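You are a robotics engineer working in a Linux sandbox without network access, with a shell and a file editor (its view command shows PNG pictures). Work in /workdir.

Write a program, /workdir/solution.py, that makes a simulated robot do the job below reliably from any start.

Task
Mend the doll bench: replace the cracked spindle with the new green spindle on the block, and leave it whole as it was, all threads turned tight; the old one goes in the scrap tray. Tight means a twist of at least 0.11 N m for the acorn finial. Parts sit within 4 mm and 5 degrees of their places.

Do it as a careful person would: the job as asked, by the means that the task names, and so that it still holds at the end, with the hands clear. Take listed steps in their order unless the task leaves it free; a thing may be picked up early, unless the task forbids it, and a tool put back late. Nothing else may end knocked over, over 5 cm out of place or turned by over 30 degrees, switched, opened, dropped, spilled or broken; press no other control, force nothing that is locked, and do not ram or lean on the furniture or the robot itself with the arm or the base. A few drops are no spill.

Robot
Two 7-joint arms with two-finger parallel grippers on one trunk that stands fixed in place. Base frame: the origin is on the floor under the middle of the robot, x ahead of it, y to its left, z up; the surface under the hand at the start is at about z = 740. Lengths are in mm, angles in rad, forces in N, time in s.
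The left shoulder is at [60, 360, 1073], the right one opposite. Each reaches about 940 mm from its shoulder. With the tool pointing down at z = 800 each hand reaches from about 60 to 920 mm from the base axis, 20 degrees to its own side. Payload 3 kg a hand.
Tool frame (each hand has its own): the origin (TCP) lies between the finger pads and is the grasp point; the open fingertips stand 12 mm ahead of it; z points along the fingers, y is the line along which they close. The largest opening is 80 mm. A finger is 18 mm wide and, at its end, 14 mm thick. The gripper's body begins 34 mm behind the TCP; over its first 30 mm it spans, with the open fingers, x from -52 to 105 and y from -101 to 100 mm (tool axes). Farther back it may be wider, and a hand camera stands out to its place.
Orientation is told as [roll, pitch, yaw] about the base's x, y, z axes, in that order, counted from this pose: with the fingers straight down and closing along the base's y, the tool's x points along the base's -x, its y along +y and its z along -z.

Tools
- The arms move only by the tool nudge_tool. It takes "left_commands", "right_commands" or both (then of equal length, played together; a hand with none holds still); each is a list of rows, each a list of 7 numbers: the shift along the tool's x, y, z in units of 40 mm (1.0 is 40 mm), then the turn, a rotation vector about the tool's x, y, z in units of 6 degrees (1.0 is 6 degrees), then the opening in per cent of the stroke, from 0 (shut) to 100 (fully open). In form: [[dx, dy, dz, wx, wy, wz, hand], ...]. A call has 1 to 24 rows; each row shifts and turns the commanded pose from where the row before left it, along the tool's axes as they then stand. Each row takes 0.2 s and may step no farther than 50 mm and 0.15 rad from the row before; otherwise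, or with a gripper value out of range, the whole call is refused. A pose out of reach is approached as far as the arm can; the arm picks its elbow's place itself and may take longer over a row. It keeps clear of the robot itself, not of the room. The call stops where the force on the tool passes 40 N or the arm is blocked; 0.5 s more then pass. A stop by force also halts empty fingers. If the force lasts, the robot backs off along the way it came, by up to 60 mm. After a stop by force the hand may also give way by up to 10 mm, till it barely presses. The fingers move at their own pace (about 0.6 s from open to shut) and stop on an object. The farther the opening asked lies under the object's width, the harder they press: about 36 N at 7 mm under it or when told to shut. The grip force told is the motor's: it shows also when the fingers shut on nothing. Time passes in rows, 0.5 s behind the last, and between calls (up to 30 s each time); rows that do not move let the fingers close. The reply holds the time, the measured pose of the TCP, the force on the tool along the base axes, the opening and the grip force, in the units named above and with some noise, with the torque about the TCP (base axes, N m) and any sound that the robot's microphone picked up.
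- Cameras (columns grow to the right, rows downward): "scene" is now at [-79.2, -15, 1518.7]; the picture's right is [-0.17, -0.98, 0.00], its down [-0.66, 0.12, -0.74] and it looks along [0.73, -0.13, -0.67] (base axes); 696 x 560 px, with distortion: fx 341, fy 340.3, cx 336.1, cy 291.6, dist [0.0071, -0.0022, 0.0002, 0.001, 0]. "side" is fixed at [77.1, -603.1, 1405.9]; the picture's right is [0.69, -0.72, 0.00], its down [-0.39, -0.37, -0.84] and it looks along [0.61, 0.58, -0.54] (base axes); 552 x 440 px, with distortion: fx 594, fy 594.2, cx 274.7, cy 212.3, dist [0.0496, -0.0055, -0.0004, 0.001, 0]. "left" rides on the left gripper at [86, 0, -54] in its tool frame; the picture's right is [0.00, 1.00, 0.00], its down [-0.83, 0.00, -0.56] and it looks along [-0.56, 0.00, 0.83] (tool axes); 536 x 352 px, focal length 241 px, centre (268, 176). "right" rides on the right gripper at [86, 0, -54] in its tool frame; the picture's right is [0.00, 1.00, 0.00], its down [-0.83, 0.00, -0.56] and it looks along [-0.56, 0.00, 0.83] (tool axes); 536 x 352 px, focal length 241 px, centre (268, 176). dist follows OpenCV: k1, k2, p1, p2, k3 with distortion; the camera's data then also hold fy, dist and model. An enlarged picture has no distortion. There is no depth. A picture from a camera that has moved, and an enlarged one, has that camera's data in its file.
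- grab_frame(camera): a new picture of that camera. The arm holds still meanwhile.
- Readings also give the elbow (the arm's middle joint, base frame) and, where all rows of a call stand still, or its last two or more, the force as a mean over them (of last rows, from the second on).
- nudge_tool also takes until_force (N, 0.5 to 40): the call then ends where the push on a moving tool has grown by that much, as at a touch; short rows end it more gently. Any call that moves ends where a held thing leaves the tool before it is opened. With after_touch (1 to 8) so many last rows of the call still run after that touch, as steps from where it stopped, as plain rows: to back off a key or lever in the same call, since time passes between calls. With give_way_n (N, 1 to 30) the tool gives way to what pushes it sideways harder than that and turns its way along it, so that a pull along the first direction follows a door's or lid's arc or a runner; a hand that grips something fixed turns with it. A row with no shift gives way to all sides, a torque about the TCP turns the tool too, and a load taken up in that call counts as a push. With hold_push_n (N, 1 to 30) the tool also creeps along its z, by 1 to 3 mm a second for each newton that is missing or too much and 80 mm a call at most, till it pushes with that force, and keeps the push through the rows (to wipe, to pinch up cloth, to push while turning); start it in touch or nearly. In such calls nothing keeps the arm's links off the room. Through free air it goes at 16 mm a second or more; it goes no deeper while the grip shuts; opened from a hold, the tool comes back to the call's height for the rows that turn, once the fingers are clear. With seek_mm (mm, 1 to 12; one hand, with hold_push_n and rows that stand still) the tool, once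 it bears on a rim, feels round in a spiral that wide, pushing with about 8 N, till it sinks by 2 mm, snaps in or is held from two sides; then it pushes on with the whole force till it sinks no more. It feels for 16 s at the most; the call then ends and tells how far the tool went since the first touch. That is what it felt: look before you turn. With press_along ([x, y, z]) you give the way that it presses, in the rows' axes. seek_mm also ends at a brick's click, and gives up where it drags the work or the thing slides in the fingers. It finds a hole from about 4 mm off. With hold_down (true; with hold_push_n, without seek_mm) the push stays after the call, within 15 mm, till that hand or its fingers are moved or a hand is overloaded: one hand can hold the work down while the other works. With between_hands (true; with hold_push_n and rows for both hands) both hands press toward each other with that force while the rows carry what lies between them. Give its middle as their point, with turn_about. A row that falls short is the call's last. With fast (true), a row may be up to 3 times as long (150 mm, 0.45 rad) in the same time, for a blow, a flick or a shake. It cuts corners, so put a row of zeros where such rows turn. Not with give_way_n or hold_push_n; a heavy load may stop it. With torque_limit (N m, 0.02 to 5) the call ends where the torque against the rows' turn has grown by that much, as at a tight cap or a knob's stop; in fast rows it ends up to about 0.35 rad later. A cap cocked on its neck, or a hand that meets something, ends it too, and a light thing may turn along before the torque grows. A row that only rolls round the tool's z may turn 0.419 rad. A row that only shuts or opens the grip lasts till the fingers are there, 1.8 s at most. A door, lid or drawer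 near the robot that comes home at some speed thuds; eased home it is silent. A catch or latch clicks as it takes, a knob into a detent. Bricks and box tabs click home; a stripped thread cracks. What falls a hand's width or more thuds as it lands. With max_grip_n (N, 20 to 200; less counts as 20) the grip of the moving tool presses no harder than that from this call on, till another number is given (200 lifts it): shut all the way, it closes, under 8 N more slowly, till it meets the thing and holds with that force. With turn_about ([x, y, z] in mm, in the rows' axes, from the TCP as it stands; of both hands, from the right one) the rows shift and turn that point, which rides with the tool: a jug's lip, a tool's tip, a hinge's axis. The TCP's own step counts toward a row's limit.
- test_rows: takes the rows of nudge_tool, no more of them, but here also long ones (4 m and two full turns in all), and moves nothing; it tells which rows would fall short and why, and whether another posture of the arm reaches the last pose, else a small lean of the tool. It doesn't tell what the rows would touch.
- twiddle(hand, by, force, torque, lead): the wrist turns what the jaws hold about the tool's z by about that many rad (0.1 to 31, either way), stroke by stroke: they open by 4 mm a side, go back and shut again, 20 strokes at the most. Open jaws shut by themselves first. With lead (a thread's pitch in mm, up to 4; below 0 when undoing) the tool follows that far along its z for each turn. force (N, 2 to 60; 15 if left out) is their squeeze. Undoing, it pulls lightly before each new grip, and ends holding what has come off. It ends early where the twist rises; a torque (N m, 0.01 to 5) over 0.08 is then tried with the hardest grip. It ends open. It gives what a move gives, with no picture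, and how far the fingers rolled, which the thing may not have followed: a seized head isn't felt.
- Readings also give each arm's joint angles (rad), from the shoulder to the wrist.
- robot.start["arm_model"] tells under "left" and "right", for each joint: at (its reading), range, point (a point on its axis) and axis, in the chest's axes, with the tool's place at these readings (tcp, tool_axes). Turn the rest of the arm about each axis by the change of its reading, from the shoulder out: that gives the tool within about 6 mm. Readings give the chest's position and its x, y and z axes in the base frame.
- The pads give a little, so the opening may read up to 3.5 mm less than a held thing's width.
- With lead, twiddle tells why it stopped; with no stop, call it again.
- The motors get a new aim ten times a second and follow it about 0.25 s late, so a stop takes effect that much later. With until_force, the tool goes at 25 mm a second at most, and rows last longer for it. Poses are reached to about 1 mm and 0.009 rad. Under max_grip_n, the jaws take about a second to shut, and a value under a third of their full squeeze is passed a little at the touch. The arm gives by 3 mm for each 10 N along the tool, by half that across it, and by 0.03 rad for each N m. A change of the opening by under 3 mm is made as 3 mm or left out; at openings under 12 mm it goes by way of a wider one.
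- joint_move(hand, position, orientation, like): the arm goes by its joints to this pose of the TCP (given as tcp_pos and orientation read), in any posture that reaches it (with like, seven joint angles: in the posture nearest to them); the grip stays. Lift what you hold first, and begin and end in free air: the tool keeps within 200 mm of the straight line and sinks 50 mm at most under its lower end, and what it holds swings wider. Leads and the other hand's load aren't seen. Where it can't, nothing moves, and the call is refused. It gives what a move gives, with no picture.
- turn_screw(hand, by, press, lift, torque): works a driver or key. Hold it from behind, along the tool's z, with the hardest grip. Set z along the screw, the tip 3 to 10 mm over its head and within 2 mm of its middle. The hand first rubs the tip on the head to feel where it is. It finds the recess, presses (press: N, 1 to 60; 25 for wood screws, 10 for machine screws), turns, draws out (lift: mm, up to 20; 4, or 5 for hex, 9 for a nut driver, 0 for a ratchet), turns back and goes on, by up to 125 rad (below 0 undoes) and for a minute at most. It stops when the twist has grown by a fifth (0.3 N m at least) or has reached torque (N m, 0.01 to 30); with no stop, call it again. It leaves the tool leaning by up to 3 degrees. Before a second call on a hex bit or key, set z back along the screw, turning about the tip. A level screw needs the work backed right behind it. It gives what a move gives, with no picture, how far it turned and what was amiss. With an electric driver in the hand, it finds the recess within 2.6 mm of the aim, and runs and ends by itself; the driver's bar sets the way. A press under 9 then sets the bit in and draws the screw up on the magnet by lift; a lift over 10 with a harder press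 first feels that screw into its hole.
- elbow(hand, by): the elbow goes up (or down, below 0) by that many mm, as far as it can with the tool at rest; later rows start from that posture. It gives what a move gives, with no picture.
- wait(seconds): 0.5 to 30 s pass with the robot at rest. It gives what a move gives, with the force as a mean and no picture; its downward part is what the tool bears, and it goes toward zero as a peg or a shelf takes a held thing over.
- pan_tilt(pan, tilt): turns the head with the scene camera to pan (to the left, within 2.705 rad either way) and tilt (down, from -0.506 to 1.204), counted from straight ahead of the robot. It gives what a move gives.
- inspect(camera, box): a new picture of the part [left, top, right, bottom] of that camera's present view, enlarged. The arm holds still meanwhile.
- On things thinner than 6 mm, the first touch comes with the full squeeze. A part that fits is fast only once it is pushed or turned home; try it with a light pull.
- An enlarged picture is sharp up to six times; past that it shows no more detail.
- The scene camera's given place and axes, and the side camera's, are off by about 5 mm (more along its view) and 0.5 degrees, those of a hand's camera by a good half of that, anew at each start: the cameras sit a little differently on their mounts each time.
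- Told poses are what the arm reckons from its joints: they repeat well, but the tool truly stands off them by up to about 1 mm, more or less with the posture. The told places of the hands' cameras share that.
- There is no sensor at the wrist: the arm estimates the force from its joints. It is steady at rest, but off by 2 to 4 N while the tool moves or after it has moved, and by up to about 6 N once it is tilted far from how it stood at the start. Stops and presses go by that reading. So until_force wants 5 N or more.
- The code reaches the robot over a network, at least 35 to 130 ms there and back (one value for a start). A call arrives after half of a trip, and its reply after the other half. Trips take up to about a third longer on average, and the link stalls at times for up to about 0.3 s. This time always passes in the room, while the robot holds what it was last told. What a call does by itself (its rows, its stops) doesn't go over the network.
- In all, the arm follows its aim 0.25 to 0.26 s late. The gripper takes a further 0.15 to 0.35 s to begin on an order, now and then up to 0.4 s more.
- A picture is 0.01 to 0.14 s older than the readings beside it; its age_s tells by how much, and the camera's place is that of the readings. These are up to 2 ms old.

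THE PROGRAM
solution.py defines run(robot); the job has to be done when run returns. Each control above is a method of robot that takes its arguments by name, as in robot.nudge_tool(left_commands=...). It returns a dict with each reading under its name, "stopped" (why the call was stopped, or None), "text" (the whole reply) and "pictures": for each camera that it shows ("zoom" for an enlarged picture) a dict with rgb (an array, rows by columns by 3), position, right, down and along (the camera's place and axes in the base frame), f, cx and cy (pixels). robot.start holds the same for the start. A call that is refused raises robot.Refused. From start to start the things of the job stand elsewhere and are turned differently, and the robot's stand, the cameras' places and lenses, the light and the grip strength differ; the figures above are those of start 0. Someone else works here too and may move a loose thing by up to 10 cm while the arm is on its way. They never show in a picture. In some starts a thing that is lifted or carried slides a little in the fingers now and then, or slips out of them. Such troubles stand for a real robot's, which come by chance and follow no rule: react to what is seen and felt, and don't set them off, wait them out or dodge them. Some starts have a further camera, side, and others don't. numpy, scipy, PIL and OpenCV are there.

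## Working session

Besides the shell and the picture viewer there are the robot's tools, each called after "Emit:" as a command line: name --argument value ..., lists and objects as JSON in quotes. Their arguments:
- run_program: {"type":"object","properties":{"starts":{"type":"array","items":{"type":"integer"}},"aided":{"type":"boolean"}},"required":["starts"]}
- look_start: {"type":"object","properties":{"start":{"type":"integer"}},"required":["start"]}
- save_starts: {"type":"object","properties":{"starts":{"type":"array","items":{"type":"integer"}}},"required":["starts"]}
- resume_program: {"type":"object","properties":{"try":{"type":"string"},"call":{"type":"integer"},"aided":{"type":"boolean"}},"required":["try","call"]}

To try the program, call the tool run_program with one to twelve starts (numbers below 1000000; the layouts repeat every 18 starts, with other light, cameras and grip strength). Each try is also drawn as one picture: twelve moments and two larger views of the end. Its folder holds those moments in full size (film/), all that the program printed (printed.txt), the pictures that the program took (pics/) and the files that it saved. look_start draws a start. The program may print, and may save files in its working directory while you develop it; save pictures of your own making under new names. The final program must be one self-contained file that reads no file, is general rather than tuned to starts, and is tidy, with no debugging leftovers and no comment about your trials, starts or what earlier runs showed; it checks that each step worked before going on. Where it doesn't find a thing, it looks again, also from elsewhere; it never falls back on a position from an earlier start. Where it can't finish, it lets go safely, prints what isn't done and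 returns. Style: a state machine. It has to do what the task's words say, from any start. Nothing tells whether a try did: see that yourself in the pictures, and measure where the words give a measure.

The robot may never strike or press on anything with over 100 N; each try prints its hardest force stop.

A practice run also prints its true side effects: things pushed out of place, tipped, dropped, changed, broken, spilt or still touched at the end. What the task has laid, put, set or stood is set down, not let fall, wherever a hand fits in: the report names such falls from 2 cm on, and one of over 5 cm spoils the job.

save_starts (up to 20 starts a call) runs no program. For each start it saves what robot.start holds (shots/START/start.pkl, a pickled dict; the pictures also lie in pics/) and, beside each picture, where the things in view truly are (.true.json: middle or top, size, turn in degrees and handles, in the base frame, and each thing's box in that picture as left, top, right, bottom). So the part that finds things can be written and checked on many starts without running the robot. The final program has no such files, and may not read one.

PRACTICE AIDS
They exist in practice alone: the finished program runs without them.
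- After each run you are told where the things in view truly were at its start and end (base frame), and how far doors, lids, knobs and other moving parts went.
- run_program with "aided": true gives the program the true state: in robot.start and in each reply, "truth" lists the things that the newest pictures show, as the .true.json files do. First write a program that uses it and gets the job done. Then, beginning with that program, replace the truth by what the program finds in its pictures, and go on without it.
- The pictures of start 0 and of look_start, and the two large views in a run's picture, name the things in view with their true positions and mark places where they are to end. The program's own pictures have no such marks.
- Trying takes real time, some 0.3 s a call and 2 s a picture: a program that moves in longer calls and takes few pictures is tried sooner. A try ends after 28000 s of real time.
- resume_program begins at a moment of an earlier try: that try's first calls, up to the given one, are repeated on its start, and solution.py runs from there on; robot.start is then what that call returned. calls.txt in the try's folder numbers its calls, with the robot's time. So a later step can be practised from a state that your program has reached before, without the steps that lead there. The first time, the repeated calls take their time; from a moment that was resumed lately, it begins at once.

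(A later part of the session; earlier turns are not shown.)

View /tmp/m0.png

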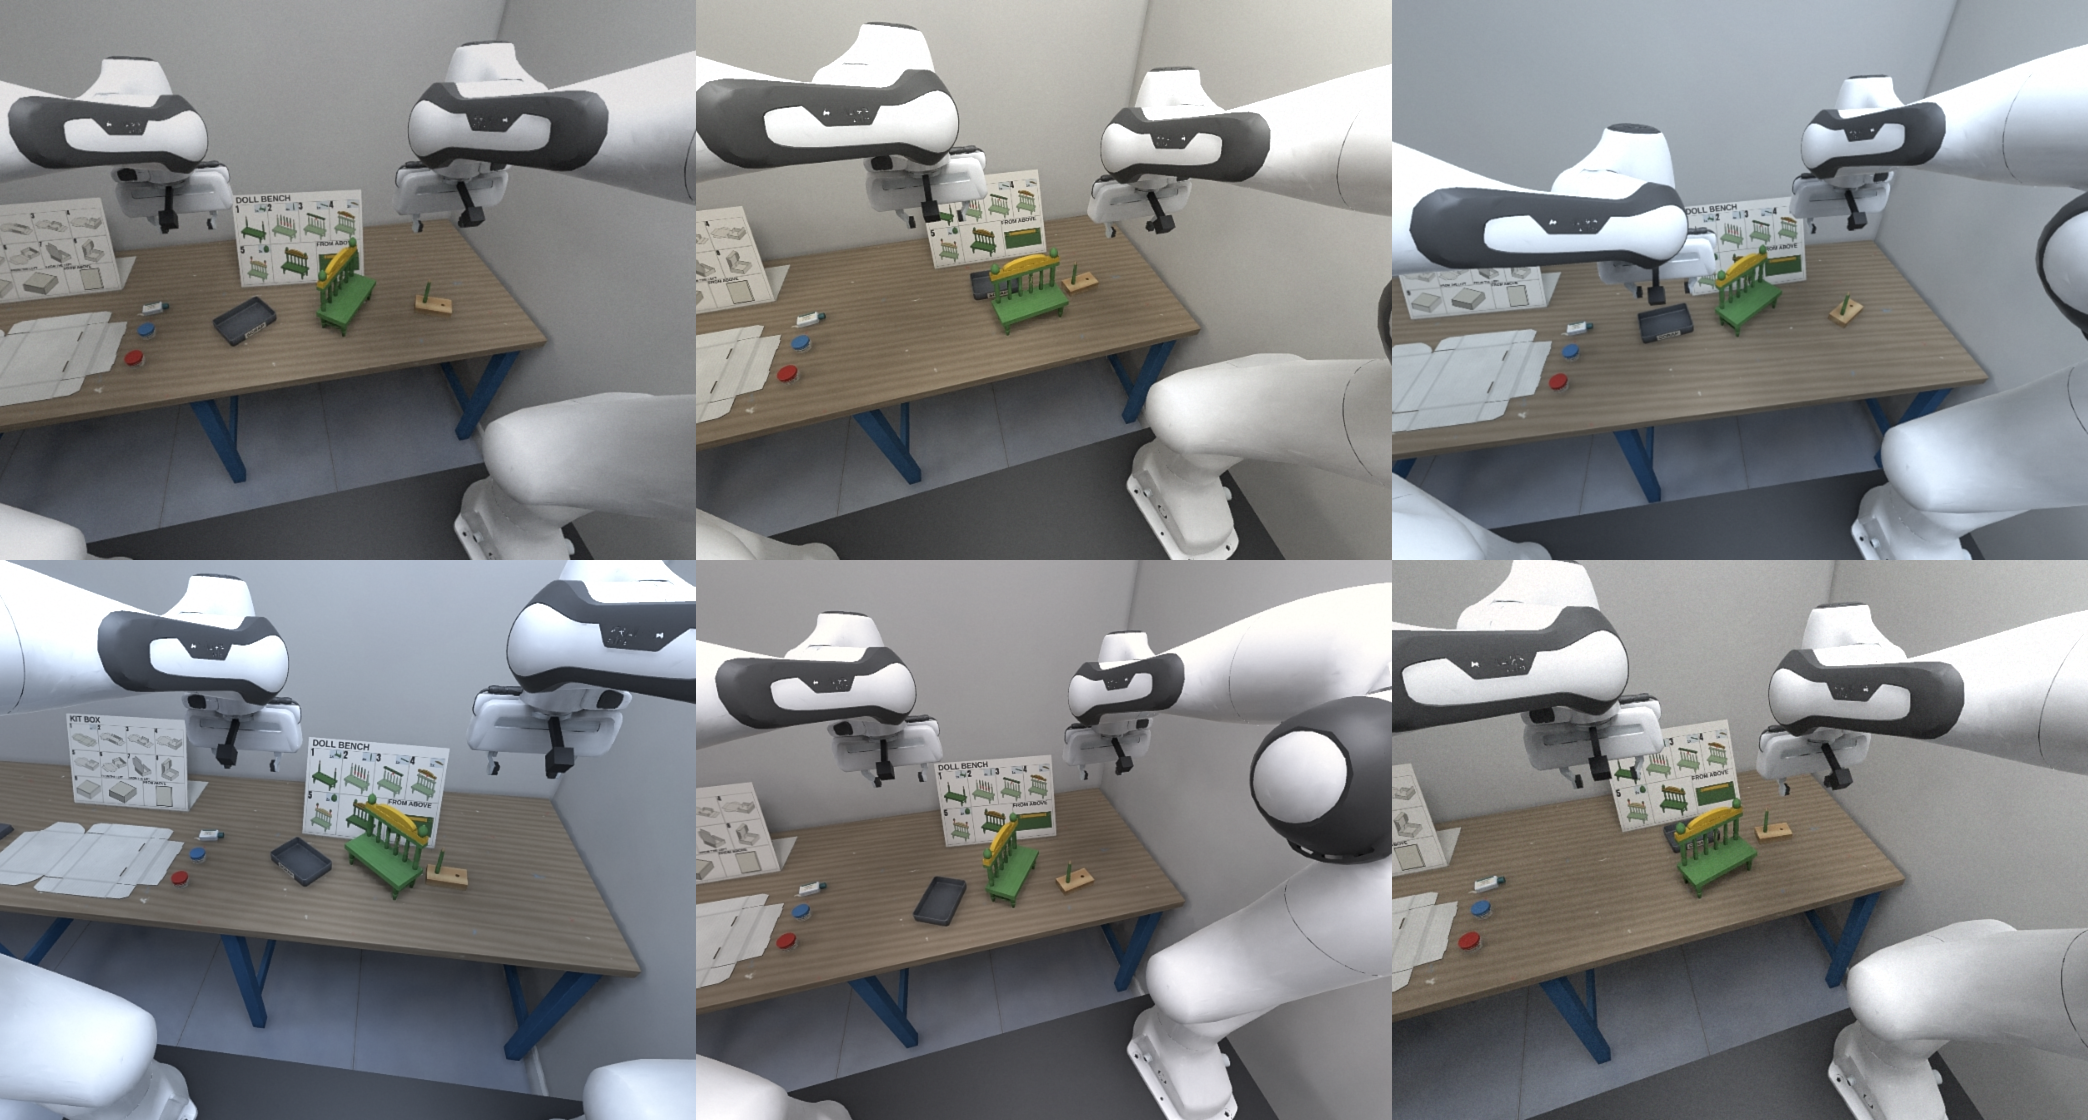

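View /tmp/m1.png

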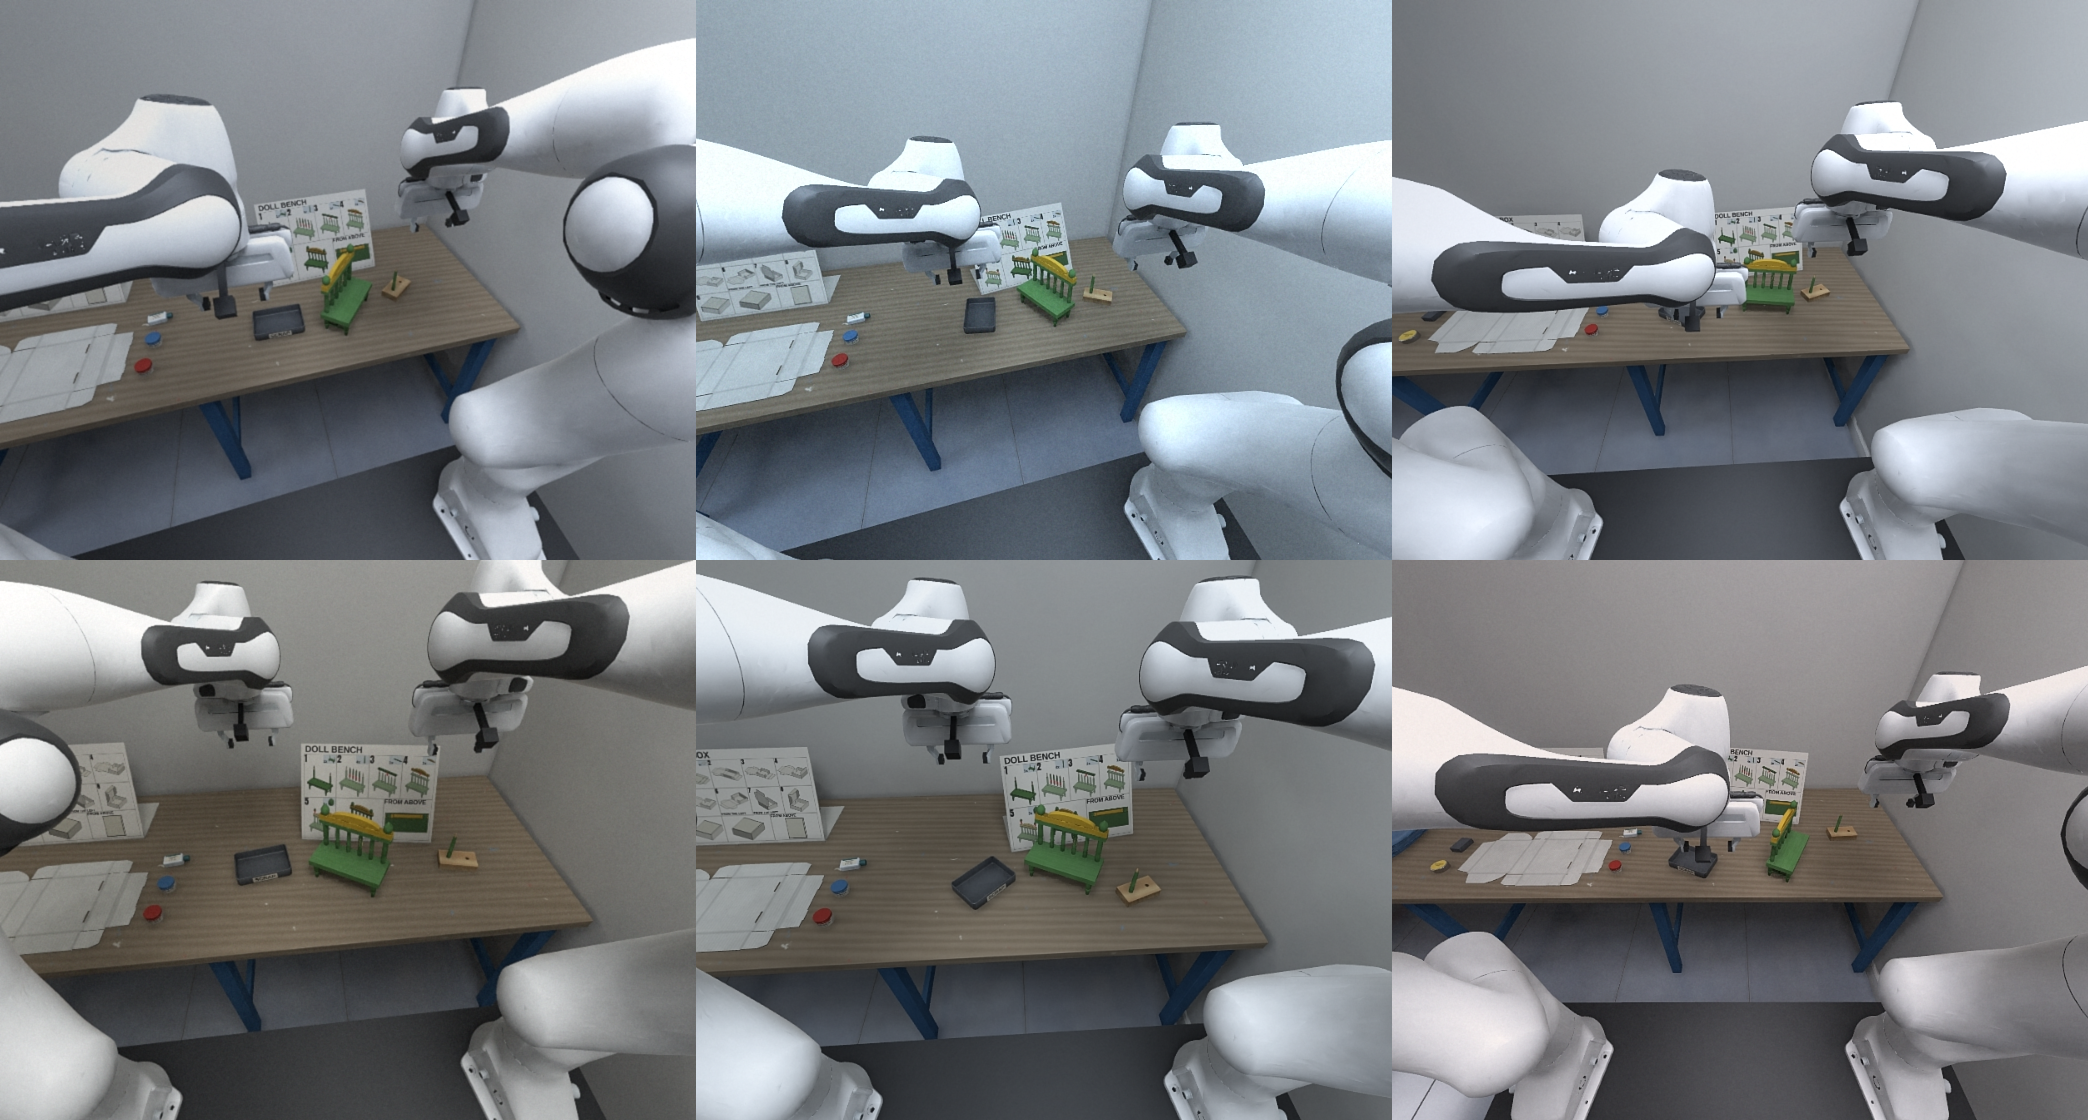

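View /tmp/m2.png

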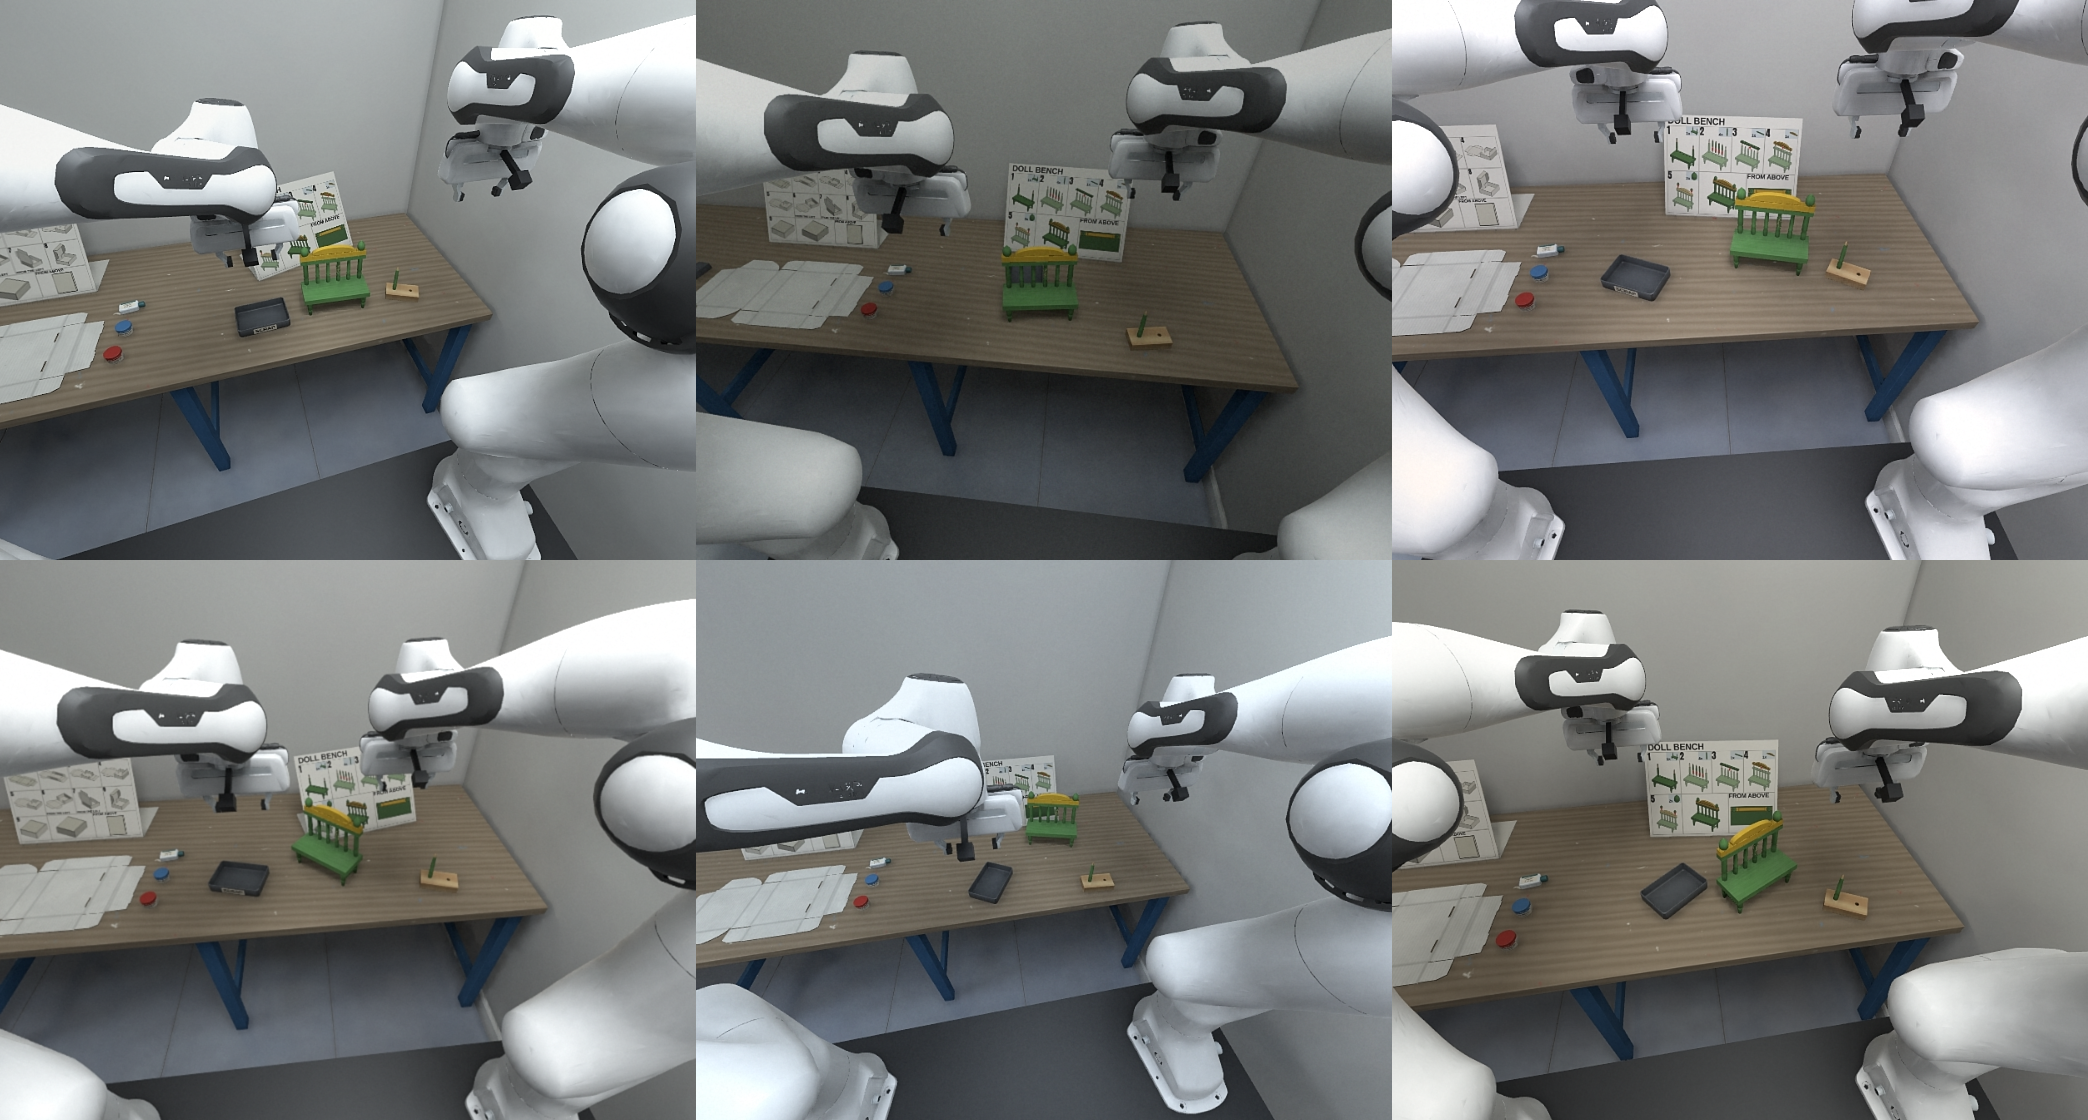

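```bash
cd /workdir; cat > solution.py <<'E'
def run(robot):
    r=robot.inspect(camera='scene',box=[296,175,446,285])
    print(r['text'])
    print({k:v for k,v in r['pictures']['zoom'].items() if k!='rgb'}, r['pictures']['zoom']['rgb'].shape)
    r=robot.inspect(camera='scene',box=[300,235,410,345])
    print({k:v for k,v in r['pictures']['zoom'].items() if k!='rgb'}, r['pictures']['zoom']['rgb'].shape)
    r=robot.inspect(camera='scene',box=[420,265,490,320])
    print({k:v for k,v in r['pictures']['zoom'].items() if k!='rgb'}, r['pictures']['zoom']['rgb'].shape)
    r=robot.inspect(camera='left',box=[0,150,270,352])
    print({k:v for k,v in r['pictures']['zoom'].items() if k!='rgb'}, r['pictures']['zoom']['rgb'].shape)
    r=robot.inspect(camera='side',box=[150,100,450,380])
    print({k:v for k,v in r['pictures']['zoom'].items() if k!='rgb'}, r['pictures']['zoom']['rgb'].shape)
    print(r.keys())
    print(r.get('truth'))
E
```

```text
(no output)
```

Emit:
run_program --starts '[9]' --aided true

```text
start 9: the program ran to its end; ended at 0 s after 5 calls; force stops 0; side effects: none; picture: runs/002_start9/film.png
truly, at the start (base frame, mm): doll bench seat middle [558.0, -110.0, 841.0], turned -121.0 degrees; green spindle middle [612.0, -83.0, 857.0], turned -121.0 degrees; green spindle middle [595.0, -112.0, 857.0], turned -121.0 degrees; green spindle middle [588.0, -417.0, 806.0], turned -102.0 degrees; green spindle middle [560.0, -170.0, 857.0], turned -121.0 degrees; spindle rail middle [586.0, -127.0, 907.0], turned -121.0 degrees; yellow crest board middle [586.0, -127.0, 933.0], turned -121.0 degrees; acorn finial middle [631.0, -51.0, 946.0], turned -121.0 degrees; acorn finial middle [541.0, -202.0, 946.0], turned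 -121.0 degrees; cracked spindle middle [577.0, -141.0, 857.0], turned -121.0 degrees; doll scrap top [625.0, 142.0, 744.0], turned -80.0 degrees; scrap tray middle [625.0, 142.0, 756.0], turned -80.0 degrees
truly, at the end (base frame, mm): doll bench seat middle [558.0, -110.0, 841.0], turned -121.0 degrees; green spindle middle [612.0, -83.0, 857.0], turned -121.0 degrees; green spindle middle [595.0, -112.0, 857.0], turned -121.0 degrees; green spindle middle [588.0, -417.0, 806.0], turned -102.0 degrees; green spindle middle [560.0, -170.0, 857.0], turned -121.0 degrees; spindle rail middle [586.0, -127.0, 907.0], turned -121.0 degrees; yellow crest board middle [586.0, -127.0, 933.0], turned -121.0 degrees; acorn finial middle [631.0, -51.0, 946.0], turned -121.0 degrees; acorn finial middle [541.0, -202.0, 946.0], turned -121.0 degrees; cracked spindle middle [577.0, -141.0, 857.0], turned -121.0 degrees; doll scrap top [625.0, 142.0, 744.0], turned -80.0 degrees; scrap tray middle [625.0, 142.0, 756.0], turned -80.0 degrees
ht': array([-0.1088, -0.9941,  0.    ]), 'down': array([-0.7135,  0.0781, -0.6963]), 'along': array([ 0.6922, -0.0758, -0.7178]), 'f': 3383.0, 'cx': -836.5, 'cy': 271.8, 'age_s': 0.028} (562, 696, 3)
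{'position': array([ 567.9,  111.8, 1190.8]), 'right': array([-0.0015,  1.    ,  0.001 ]), 'down': array([8.275e-01, 6.000e-04, 5.615e-01]), 'along': array([ 0.5615,  0.0017, -0.8275]), 'f': 420.4, 'cx': 467.0, 'cy': 45.3, 'age_s': 0.047} (352, 536, 3)
{'position': array([ 422.7,  450.2, 1617.6]), 'right': array([-0.9553, -0.2955,  0.    ]), 'down': array([-0.2482,  0.8023, -0.5428]), 'along': array([ 0.1604, -0.5186, -0.8399]), 'f': 935.5, 'cx': 236.3, 'cy': 177.7, 'age_s': 0.039} (443, 552, 3)
dict_keys(['stopped', 'text', '1.59 times; it has an f, cx and cy of its own', 'truth', 'pictures'])
[{'name': 'doll bench seat', 'centre': [558.0, -110.0, 841.0], 'size': [210.0, 95.0, 201.0], 'yaw': -121.0, 'tilt': 0, 'foot_top_z': [740.0, 941.0]}, {'name': 'green spindle', 'centre': [612.0, -83.0, 857.0], 'size': [14.0, 14.0, 108.0], 'yaw': -121.0, 'tilt': 0, 'foot_top_z': [803.0, 911.0]}, {'name': 'green spindle', 'centre': [595.0, -112.0, 857.0], 'size': [14.0, 14.0, 108.0], 'yaw': -121.0, 'tilt': 0, 'foot_top_z': [803.0, 911.0]}, {'name': 'green spindle', 'centre': [588.0, -417.0, 806.0], 'size': [14.0, 14.0, 108.0], 'yaw': -102.0, 'tilt': 0, 'foot_top_z': [752.0, 860.0]}, {'name': 'green spindle', 'centre': [560.0, -170.0, 857.0], 'size': [14.0, 14.0, 108.0], 'yaw': -121.0, 'tilt': 0, 'foot_top_z': [803.0, 911.0]}, {'name': 'spindle rail', 'centre': [586.0, -127.0, 907.0], 'size': [206.0, 22.0, 12.0], 'yaw': -121.0, 'tilt': 0, 'foot_top_z': [901.0, 913.0]}, {'name': 'yellow crest board', 'centre': [586.0, -127.0, 933.0], 'size': [206.0, 18.0, 40.0], 'yaw': -121.0, 'tilt': 0, 'foot_top_z': [913.0, 953.0]}, {'name': 'acorn finial', 'centre': [631.0, -51.0, 946.0], 'size': [24.0, 24.0, 31.0], 'yaw': -121.0, 'tilt': 0, 'foot_top_z': [931.0, 962.0]}, {'name': 'acorn finial', 'centre':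 [541.0, -202.0, 946.0], 'size': [24.0, 24.0, 31.0], 'yaw': -121.0, 'tilt': 0, 'foot_top_z': [931.0, 962.0]}, {'name': 'cracked spindle', 'centre': [577.0, -141.0, 857.0], 'size': [14.0, 14.0, 108.0], 'yaw': -121.0, 'tilt': 0, 'foot_top_z': [803.0, 911.0]}, {'name': 'doll scrap', 'top': [625.0, 142.0, 744.0], 'size': [154.0, 104.0], 'yaw': -80.0}, {'name': 'scrap tray', 'centre': [625.0, 142.0, 756.0], 'size': [160.0, 110.0, 32.0], 'yaw': -80.0, 'tilt': 0, 'foot_top_z': [740.0, 772.0]}]
```

```bash
cd /workdir; ls -R runs/002_start9; cat runs/002_start9/printed.txt | head -8; cat runs/002_start9/calls.txt
```

```text
runs/002_start9:
calls.txt
film
film.png
pics
printed.txt
solution.py

runs/002_start9/film:
00_0s.png
01_0s.png
02_0s.png
03_0s.png
04_0s.png
05_0s.png
06_0s.png
07_0s.png
08_0s.png
09_0s.png
10_0s.png
11_0s.png

runs/002_start9/pics:
000_left.json
000_left.png
000_right.json
000_right.png
000_scene.json
000_scene.png
000_side.json
000_side.png
001_zoom.json
001_zoom.png
002_zoom.json
002_zoom.png
003_zoom.json
003_zoom.png
004_zoom.json
004_zoom.png
005_zoom.json
005_zoom.png
4.65 times; it has an f, cx and cy of its own
{'position': array([ -81.4,   -9. , 1513.2]), 'right': array([-0.1088, -0.9941,  0.    ]), 'down': array([-0.7135,  0.0781, -0.6963]), 'along': array([ 0.6922, -0.0758, -0.7178]), 'f': 1574.1, 'cx': 186.2, 'cy': 567.4, 'age_s': 0.052} (562, 696, 3)
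{'position': array([ -81.4,   -9. , 1513.2]), 'right': array([-0.1088, -0.9941,  0.    ]), 'down': array([-0.7135,  0.0781, -0.6963]), 'along': array([ 0.6922, -0.0758, -0.7178]), 'f': 1727.4, 'cx': 251.6, 'cy': 289.2, 'age_s': 0.045} (562, 696, 3)
{'position': array([ -81.4,   -9. , 1513.2]), 'right': array([-0.1088, -0.9941,  0.    ]), 'down': array([-0.7135,  0.0781, -0.6963]), 'along': array([ 0.6922, -0.0758, -0.7178]), 'f': 3383.0, 'cx': -836.5, 'cy': 271.8, 'age_s': 0.028} (562, 696, 3)
{'position': array([ 567.9,  111.8, 1190.8]), 'right': array([-0.0015,  1.    ,  0.001 ]), 'down': array([8.275e-01, 6.000e-04, 5.615e-01]), 'along': array([ 0.5615,  0.0017, -0.8275]), 'f': 420.4, 'cx': 467.0, 'cy': 45.3, 'age_s': 0.047} (352, 536, 3)
{'position': array([ 422.7,  450.2, 1617.6]), 'right': array([-0.9553, -0.2955,  0.    ]), 'down': array([-0.2482,  0.8023, -0.5428]), 'along': array([ 0.1604, -0.5186, -0.8399]), 'f': 935.5, 'cx': 236.3, 'cy': 177.7, 'age_s': 0.039} (443, 552, 3)
dict_keys(['stopped', 'text', '1.59 times; it has an f, cx and cy of its own', 'truth', 'pictures'])
[{'name': 'doll bench seat', 'centre': [558.0, -110.0, 841.0], 'size': [210.0, 95.0, 201.0], 'yaw': -121.0, 'tilt': 0, 'foot_top_z': [740.0, 941.0]}, {'name': 'green spindle', 'centre': [612.0, -83.0, 857.0], 'size': [14.0, 14.0, 108.0], 'yaw': -121.0, 'tilt': 0, 'foot_top_z': [803.0, 911.0]}, {'name': 'green spindle', 'centre': [595.0, -112.0, 857.0], 'size': [14.0, 14.0, 108.0], 'yaw': -121.0, 'tilt': 0, 'foot_top_z': [803.0, 911.0]}, {'name': 'green spindle', 'centre': [588.0, -417.0, 806.0], 'size': [14.0, 14.0, 108.0], 'yaw': -102.0, 'tilt': 0, 'foot_top_z': [752.0, 860.0]}, {'name': 'green spindle', 'centre': [560.0, -170.0, 857.0], 'size': [14.0, 14.0, 108.0], 'yaw': -121.0, 'tilt': 0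, 'foot_top_z': [803.0, 911.0]}, {'name': 'spindle rail', 'centre': [586.0, -127.0, 907.0], 'size': [206.0, 22.0, 12.0], 'yaw': -121.0, 'tilt': 0, 'foot_top_z': [901.0, 913.0]}, {'name': 'yellow crest board', 'centre': [586.0, -127.0, 933.0], 'size': [206.0, 18.0, 40.0], 'yaw': -121.0, 'tilt': 0, 'foot_top_z': [913.0, 953.0]}, {'name': 'acorn finial', 'centre': [631.0, -51.0, 946.0], 'size': [24.0, 24.0, 31.0], 'yaw': -121.0, 'tilt': 0, 'foot_top_z': [931.0, 962.0]}, {'name': 'acorn finial', 'centre': [541.0, -202.0, 946.0], 'size': [24.0, 24.0, 31.0], 'yaw': -121.0, 'tilt': 0, 'foot_top_z': [931.0, 962.0]}, {'name': 'cracked spindle', 'centre': [577.0, -141.0, 857.0], 'size': [14.0, 14.0, 108.0], 'yaw': -121.0, 'tilt': 0, 'foot_top_z': [803.0, 911.0]}, {'name': 'doll scrap', 'top': [625.0, 142.0, 744.0], 'size': [154.0, 104.0], 'yaw': -80.0}, {'name': 'scrap tray', 'centre': [625.0, 142.0, 756.0], 'size': [160.0, 110.0, 32.0], 'yaw': -80.0, 'tilt': 0, 'foot_top_z': [740.0, 772.0]}]
1 0.1 s inspect
2 0.1 s inspect
3 0.2 s inspect
4 0.2 s inspect
5 0.3 s inspect
```

View /workdir/runs/002_start9/pics/001_zoom.png

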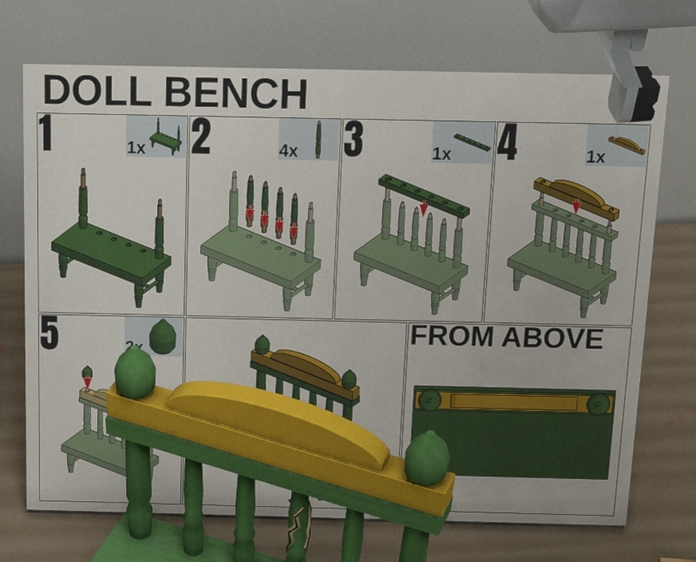

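View /workdir/runs/002_start9/pics/002_zoom.png

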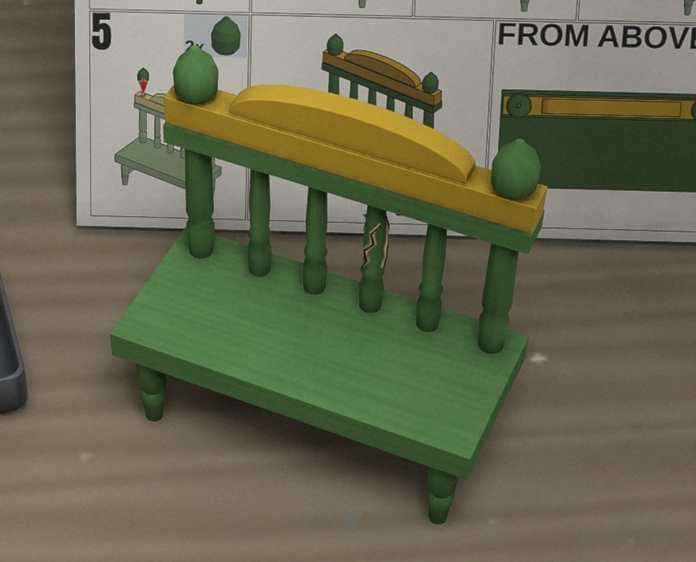

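View /workdir/runs/002_start9/pics/003_zoom.png

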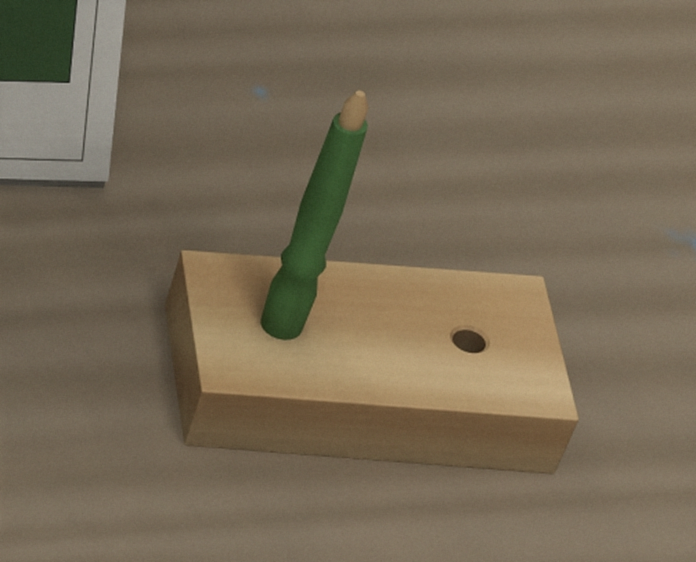

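```bash
mkdir -p /workdir/dev; cd /workdir; cat > dev/lib0.py <<'E'
import numpy as np, time, pickle
from scipy.spatial.transform import Rotation as Rot
R0=np.diag([-1.,1,-1])
def rz(a): return Rot.from_euler('z',a).as_matrix()
def ry(a): return Rot.from_euler('y',a).as_matrix()
def rx(a): return Rot.from_euler('x',a).as_matrix()
def down(yaw,tilt=0.): return rz(yaw)@R0@ry(tilt)
D=np.radians
class Bot:
    def __init__(s,robot):
        s.r=robot; s.last=robot.start; s.truth=robot.start.get('truth'); s.grip={h:min(100,robot.start[h+'_gripper_width']/0.8) for h in('left','right')}
    def call(s,name,show=True,**k):
        r=getattr(s.r,name)(**k)
        if 'right_tcp_pos' in r or 'left_tcp_pos' in r: s.last={**s.last,**r}
        if r.get('truth'): s.truth=r['truth']
        if show:
            h=k.get('hand') or ('left' if 'left_commands' in k else 'right')
            extra=[l for l in r['text'].split('\n') if not l.startswith(('left_','right_','chest','head','time_s'))]
            L=s.last
            print(name,h,'t',L['time_s'],L[h+'_tcp_pos'],L[h+'_orientation'],'F',L[h+'_wrist_force'],'T',L[h+'_wrist_torque'],'w',L[h+'_gripper_width'],L[h+'_finger_force'],r['stopped'],extra,list(r.get('pictures',{})))
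        return r
    def pose(s,h):
        return np.array(s.last[h+'_tcp_pos']),Rot.from_euler('xyz',s.last[h+'_orientation']).as_matrix()@R0
    def rows(s,h,p,R,step=40,astep=0.13,grip=None,frm=None):
        p0,Ra=frm or s.pose(h)
        if R is None: R=Ra
        rv=Rot.from_matrix(Ra.T@R).as_rotvec(); d=np.array(p,float)-p0
        n=max(1,int(np.ceil(np.linalg.norm(d)/step)),int(np.ceil(np.linalg.norm(rv)/astep)))
        g=s.grip[h] if grip is None else grip
        out=[]
        for i in range(n):
            Ri=Ra@Rot.from_rotvec(rv*i/n).as_matrix()
            out.append([*map(float,Ri.T@d/n/40),*map(float,np.degrees(rv/n)/6),float(g)])
        return out
    def move(s,h,p,R=None,step=40,astep=0.13,grip=None,still=0,**k):
        rows=s.rows(h,p,R,step,astep,grip)
        if grip is not None: s.grip[h]=grip
        rows+=[[0]*6+[s.grip[h]]]*still
        for i in range(0,len(rows),24):
            r=s.call('nudge_tool',**{h+'_commands':rows[i:i+24]},**k)
            if r['stopped']: break
        return r
    def shift(s,h,d,**k): return s.move(h,s.pose(h)[0]+np.array(d,float),**k)
    def jaws(s,h,g,n=1,**k):
        s.grip[h]=g
        return s.call('nudge_tool',**{h+'_commands':[[0]*6+[g]]*n},**k)
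    def thing(s,name): return [t for t in s.truth if t['name']==name]
    def show(s):
        for t in s.truth:
            if 'centre' in t: print('     ',t['name'],t['centre'],t['yaw'],t['tilt'])
E
cat > dev/e1.py <<'E'
def run(robot):
    b=Bot(robot)
    t=b.thing('spindle rail')[0]; O=np.array(t['centre']); psi=D(t['yaw']); O[2]=0
    u=np.array([np.cos(psi),np.sin(psi),0]); v=np.array([-u[1],u[0],0]); Z=np.array([0,0,1.])
    r=b.move('left',[450,420,1150])
    print(r['text'])
    th=psi+np.pi
    r=b.call('test_rows',right_commands=b.rows('right',O+1040*Z,down(th),step=1000,astep=10)); print(r)
    print('aim',O+1040*Z,th)
    b.move('right',O+1040*Z,down(th))
    b.call('wait',seconds=1)
    b.jaws('right',100,2)
    b.move('right',O+1040*Z,down(th))
    r=b.call('grab_frame',camera='right'); print(r['text'])
    print('aim',O+88*u+990*Z)
    b.move('right',O+88*u+990*Z,down(th))
    b.move('right',O+88*u+990*Z,down(th))
    b.call('grab_frame',camera='right')
    b.call('inspect',camera='right',box=[180,100,356,300])
    for i in range(3):
        b.shift('right',[0,0,0.3])
    for i in range(3):
        b.shift('right',[0.3,0,0])
    b.move('right',O+88*u+946*Z,down(th),grip=55)
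    b.move('right',O+88*u+946*Z,down(th))
    b.call('grab_frame',camera='right')
    r=b.call('twiddle',hand='right',by=-3.0,lead=-2.0); print(r['text'])
    b.call('grab_frame',camera='right'); b.show()
E
cat dev/lib0.py dev/e1.py > solution.py
```

```text
(no output)
```

Emit:
run_program --starts '[9]' --aided true

```text
start 9: the program ran to its end; ended at 40 s after 22 calls; force stops 0; side effects: none; picture: runs/003_start9/film.png
truly, at the start (base frame, mm): doll bench seat middle [558.0, -110.0, 841.0], turned -121.0 degrees; green spindle middle [612.0, -83.0, 857.0], turned -121.0 degrees; green spindle middle [595.0, -112.0, 857.0], turned -121.0 degrees; green spindle middle [588.0, -417.0, 806.0], turned -102.0 degrees; green spindle middle [560.0, -170.0, 857.0], turned -121.0 degrees; spindle rail middle [586.0, -127.0, 907.0], turned -121.0 degrees; yellow crest board middle [586.0, -127.0, 933.0], turned -121.0 degrees; acorn finial middle [631.0, -51.0, 946.0], turned -121.0 degrees; acorn finial middle [541.0, -202.0, 946.0], turned -121.0 degrees; cracked spindle middle [577.0, -141.0, 857.0], turned -121.0 degrees; doll scrap top [625.0, 142.0, 744.0], turned -80.0 degrees; scrap tray middle [625.0, 142.0, 756.0], turned -80.0 degrees
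truly, at the end (base frame, mm): doll bench seat middle [445.0, -192.0, 841.0], turned -23.0 degrees; green spindle middle [411.0, -142.0, 857.0], turned -23.0 degrees; green spindle middle [442.0, -155.0, 857.0], turned -23.0 degrees; green spindle middle [588.0, -417.0, 806.0], turned -102.0 degrees; green spindle middle [505.0, -182.0, 857.0], turned -23.0 degrees; spindle rail middle [458.0, -162.0, 907.0], turned -23.0 degrees; yellow crest board middle [458.0, -162.0, 933.0], turned -23.0 degrees; acorn finial middle [377.0, -127.0, 946.0], turned -23.0 degrees; acorn finial middle [539.0, -196.0, 947.0], turned 51.0 degrees; cracked spindle middle [473.0, -168.0, 857.0], turned -23.0 degrees; doll scrap top [625.0, 142.0, 744.0], turned -80.0 degrees; leaflet middle [799.0, -199.0, 873.0], turned -98.0 degrees; block middle [582.0, -444.0, 752.0], turned -102.0 degrees; red jar middle [475.0, 420.0, 755.0], turned -90.0 degrees; scrap tray middle [625.0, 142.0, 756.0], turned -80.0 degrees; blue jar middle [575.0, 410.0, 755.0], turned -90.0 degrees
truly, parts that move: kit box inner wall turns from 90 (shut) to 0 (open) degrees: -0 at the start, -0 to -0 on the way, -0 at the end; kit box left front ear turns from 90 (shut) to 0 (open) degrees: -0 at the start, -0 to -0 on the way, -0 at the end; kit box wall top turns from 90 (shut) to 0 (open) degrees: -0 at the start, -0 to -0 on the way, -0 at the end
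ool's z of: [2.793, -2.793]"] []
nudge_tool right t 15.9 [541.2, -202.5, 946.1] [0.004, -0.002, 1.028] F [-0.4, -1.1, 0.5] T [0.09, 0.01, 0.23] w 44.1 0.1 None ["right joints allow a turn about the tool's z of: [2.793, -2.967]"] []
nudge_tool right t 16.7 [541.2, -202.4, 946.0] [0.0, 0.007, 1.037] F [-0.4, -0.6, 0.6] T [0.02, 0.04, 0.28] w 44.1 0.1 None ["right joints allow a turn about the tool's z of: [2.793, -2.967]"] []
grab_frame right t 16.7 [541.2, -202.4, 946.0] [0.0, 0.007, 1.037] F [-0.4, -0.6, 0.6] T [0.02, 0.04, 0.28] w 44.1 0.1 None ['taken'] ['right']
twiddle right t 39.5 [541.1, -202.5, 946.7] [0.002, 0.007, 1.937] F [0.8, 1.2, 0.9] T [-0.15, 0.25, 0.29] w 36.8 0.0 None ['fingers rolled: -3.002', 'strokes: 3'] []
time_s: 39.5
left_tcp_pos: [449.5, 419.2, 1149.2]
left_orientation: [-0.002, 0.002, 0.0]
left_wrist_force: [-1.8, -0.6, -0.6]
left_mean force: [-1.79, -0.62, -0.65]
left_wrist_torque: [-0.05, -0.05, -0.05]
left_gripper_width: 80.0
left_finger_force: 0.1
left_joint angles: [0.08, -0.531, -0.194, 2.382, -0.101, 1.285, -0.059]
left_elbow: [-29.0, 383.1, 1387.0]
right_tcp_pos: [541.1, -202.5, 946.7]
right_orientation: [0.002, 0.007, 1.937]
right_wrist_force: [0.8, 1.2, 0.9]
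right_mean force: [0.81, 1.08, 1.11]
right_wrist_torque: [-0.15, 0.25, 0.29]
right_gripper_width: 36.8
right_finger_force: 0.0
right_joint angles: [0.138, 0.058, 0.18, 2.351, -0.024, 0.737, -1.602]
right_elbow: [155.9, -331.9, 1384.0]
chest position: [0.1, -0.1, 1073.1]
chest axes: [[1.0, 0.0, 0.0], [0.0, 1.0, 0.0], [0.0, 0.0, 1.0]]
head pan, tilt: [-0.108, 0.801]
fingers rolled: -3.002
strokes: 3
grab_frame right t 39.5 [541.1, -202.5, 946.7] [0.002, 0.007, 1.937] F [0.8, 1.2, 0.9] T [-0.15, 0.25, 0.29] w 36.8 0.0 None ['taken'] ['right']
      doll bench seat [445.0, -192.0, 841.0] -23.0 0
      green spindle [411.0, -142.0, 857.0] -23.0 0
      green spindle [442.0, -155.0, 857.0] -23.0 0
      green spindle [588.0, -417.0, 806.0] -102.0 0
      green spindle [505.0, -182.0, 857.0] -23.0 0
      spindle rail [458.0, -162.0, 907.0] -23.0 0
      yellow crest board [458.0, -162.0, 933.0] -23.0 0
      acorn finial [377.0, -127.0, 946.0] -23.0 0
      acorn finial [539.0, -196.0, 947.0] 51.0 0
      cracked spindle [473.0, -168.0, 857.0] -23.0 0
      leaflet [799.0, -199.0, 873.0] -98.0 0
      block [582.0, -444.0, 752.0] -102.0 0
      red jar [475.0, 420.0, 755.0] -90.0 0
      scrap tray [625.0, 142.0, 756.0] -80.0 0
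      blue jar [575.0, 410.0, 755.0] -90.0 0
```

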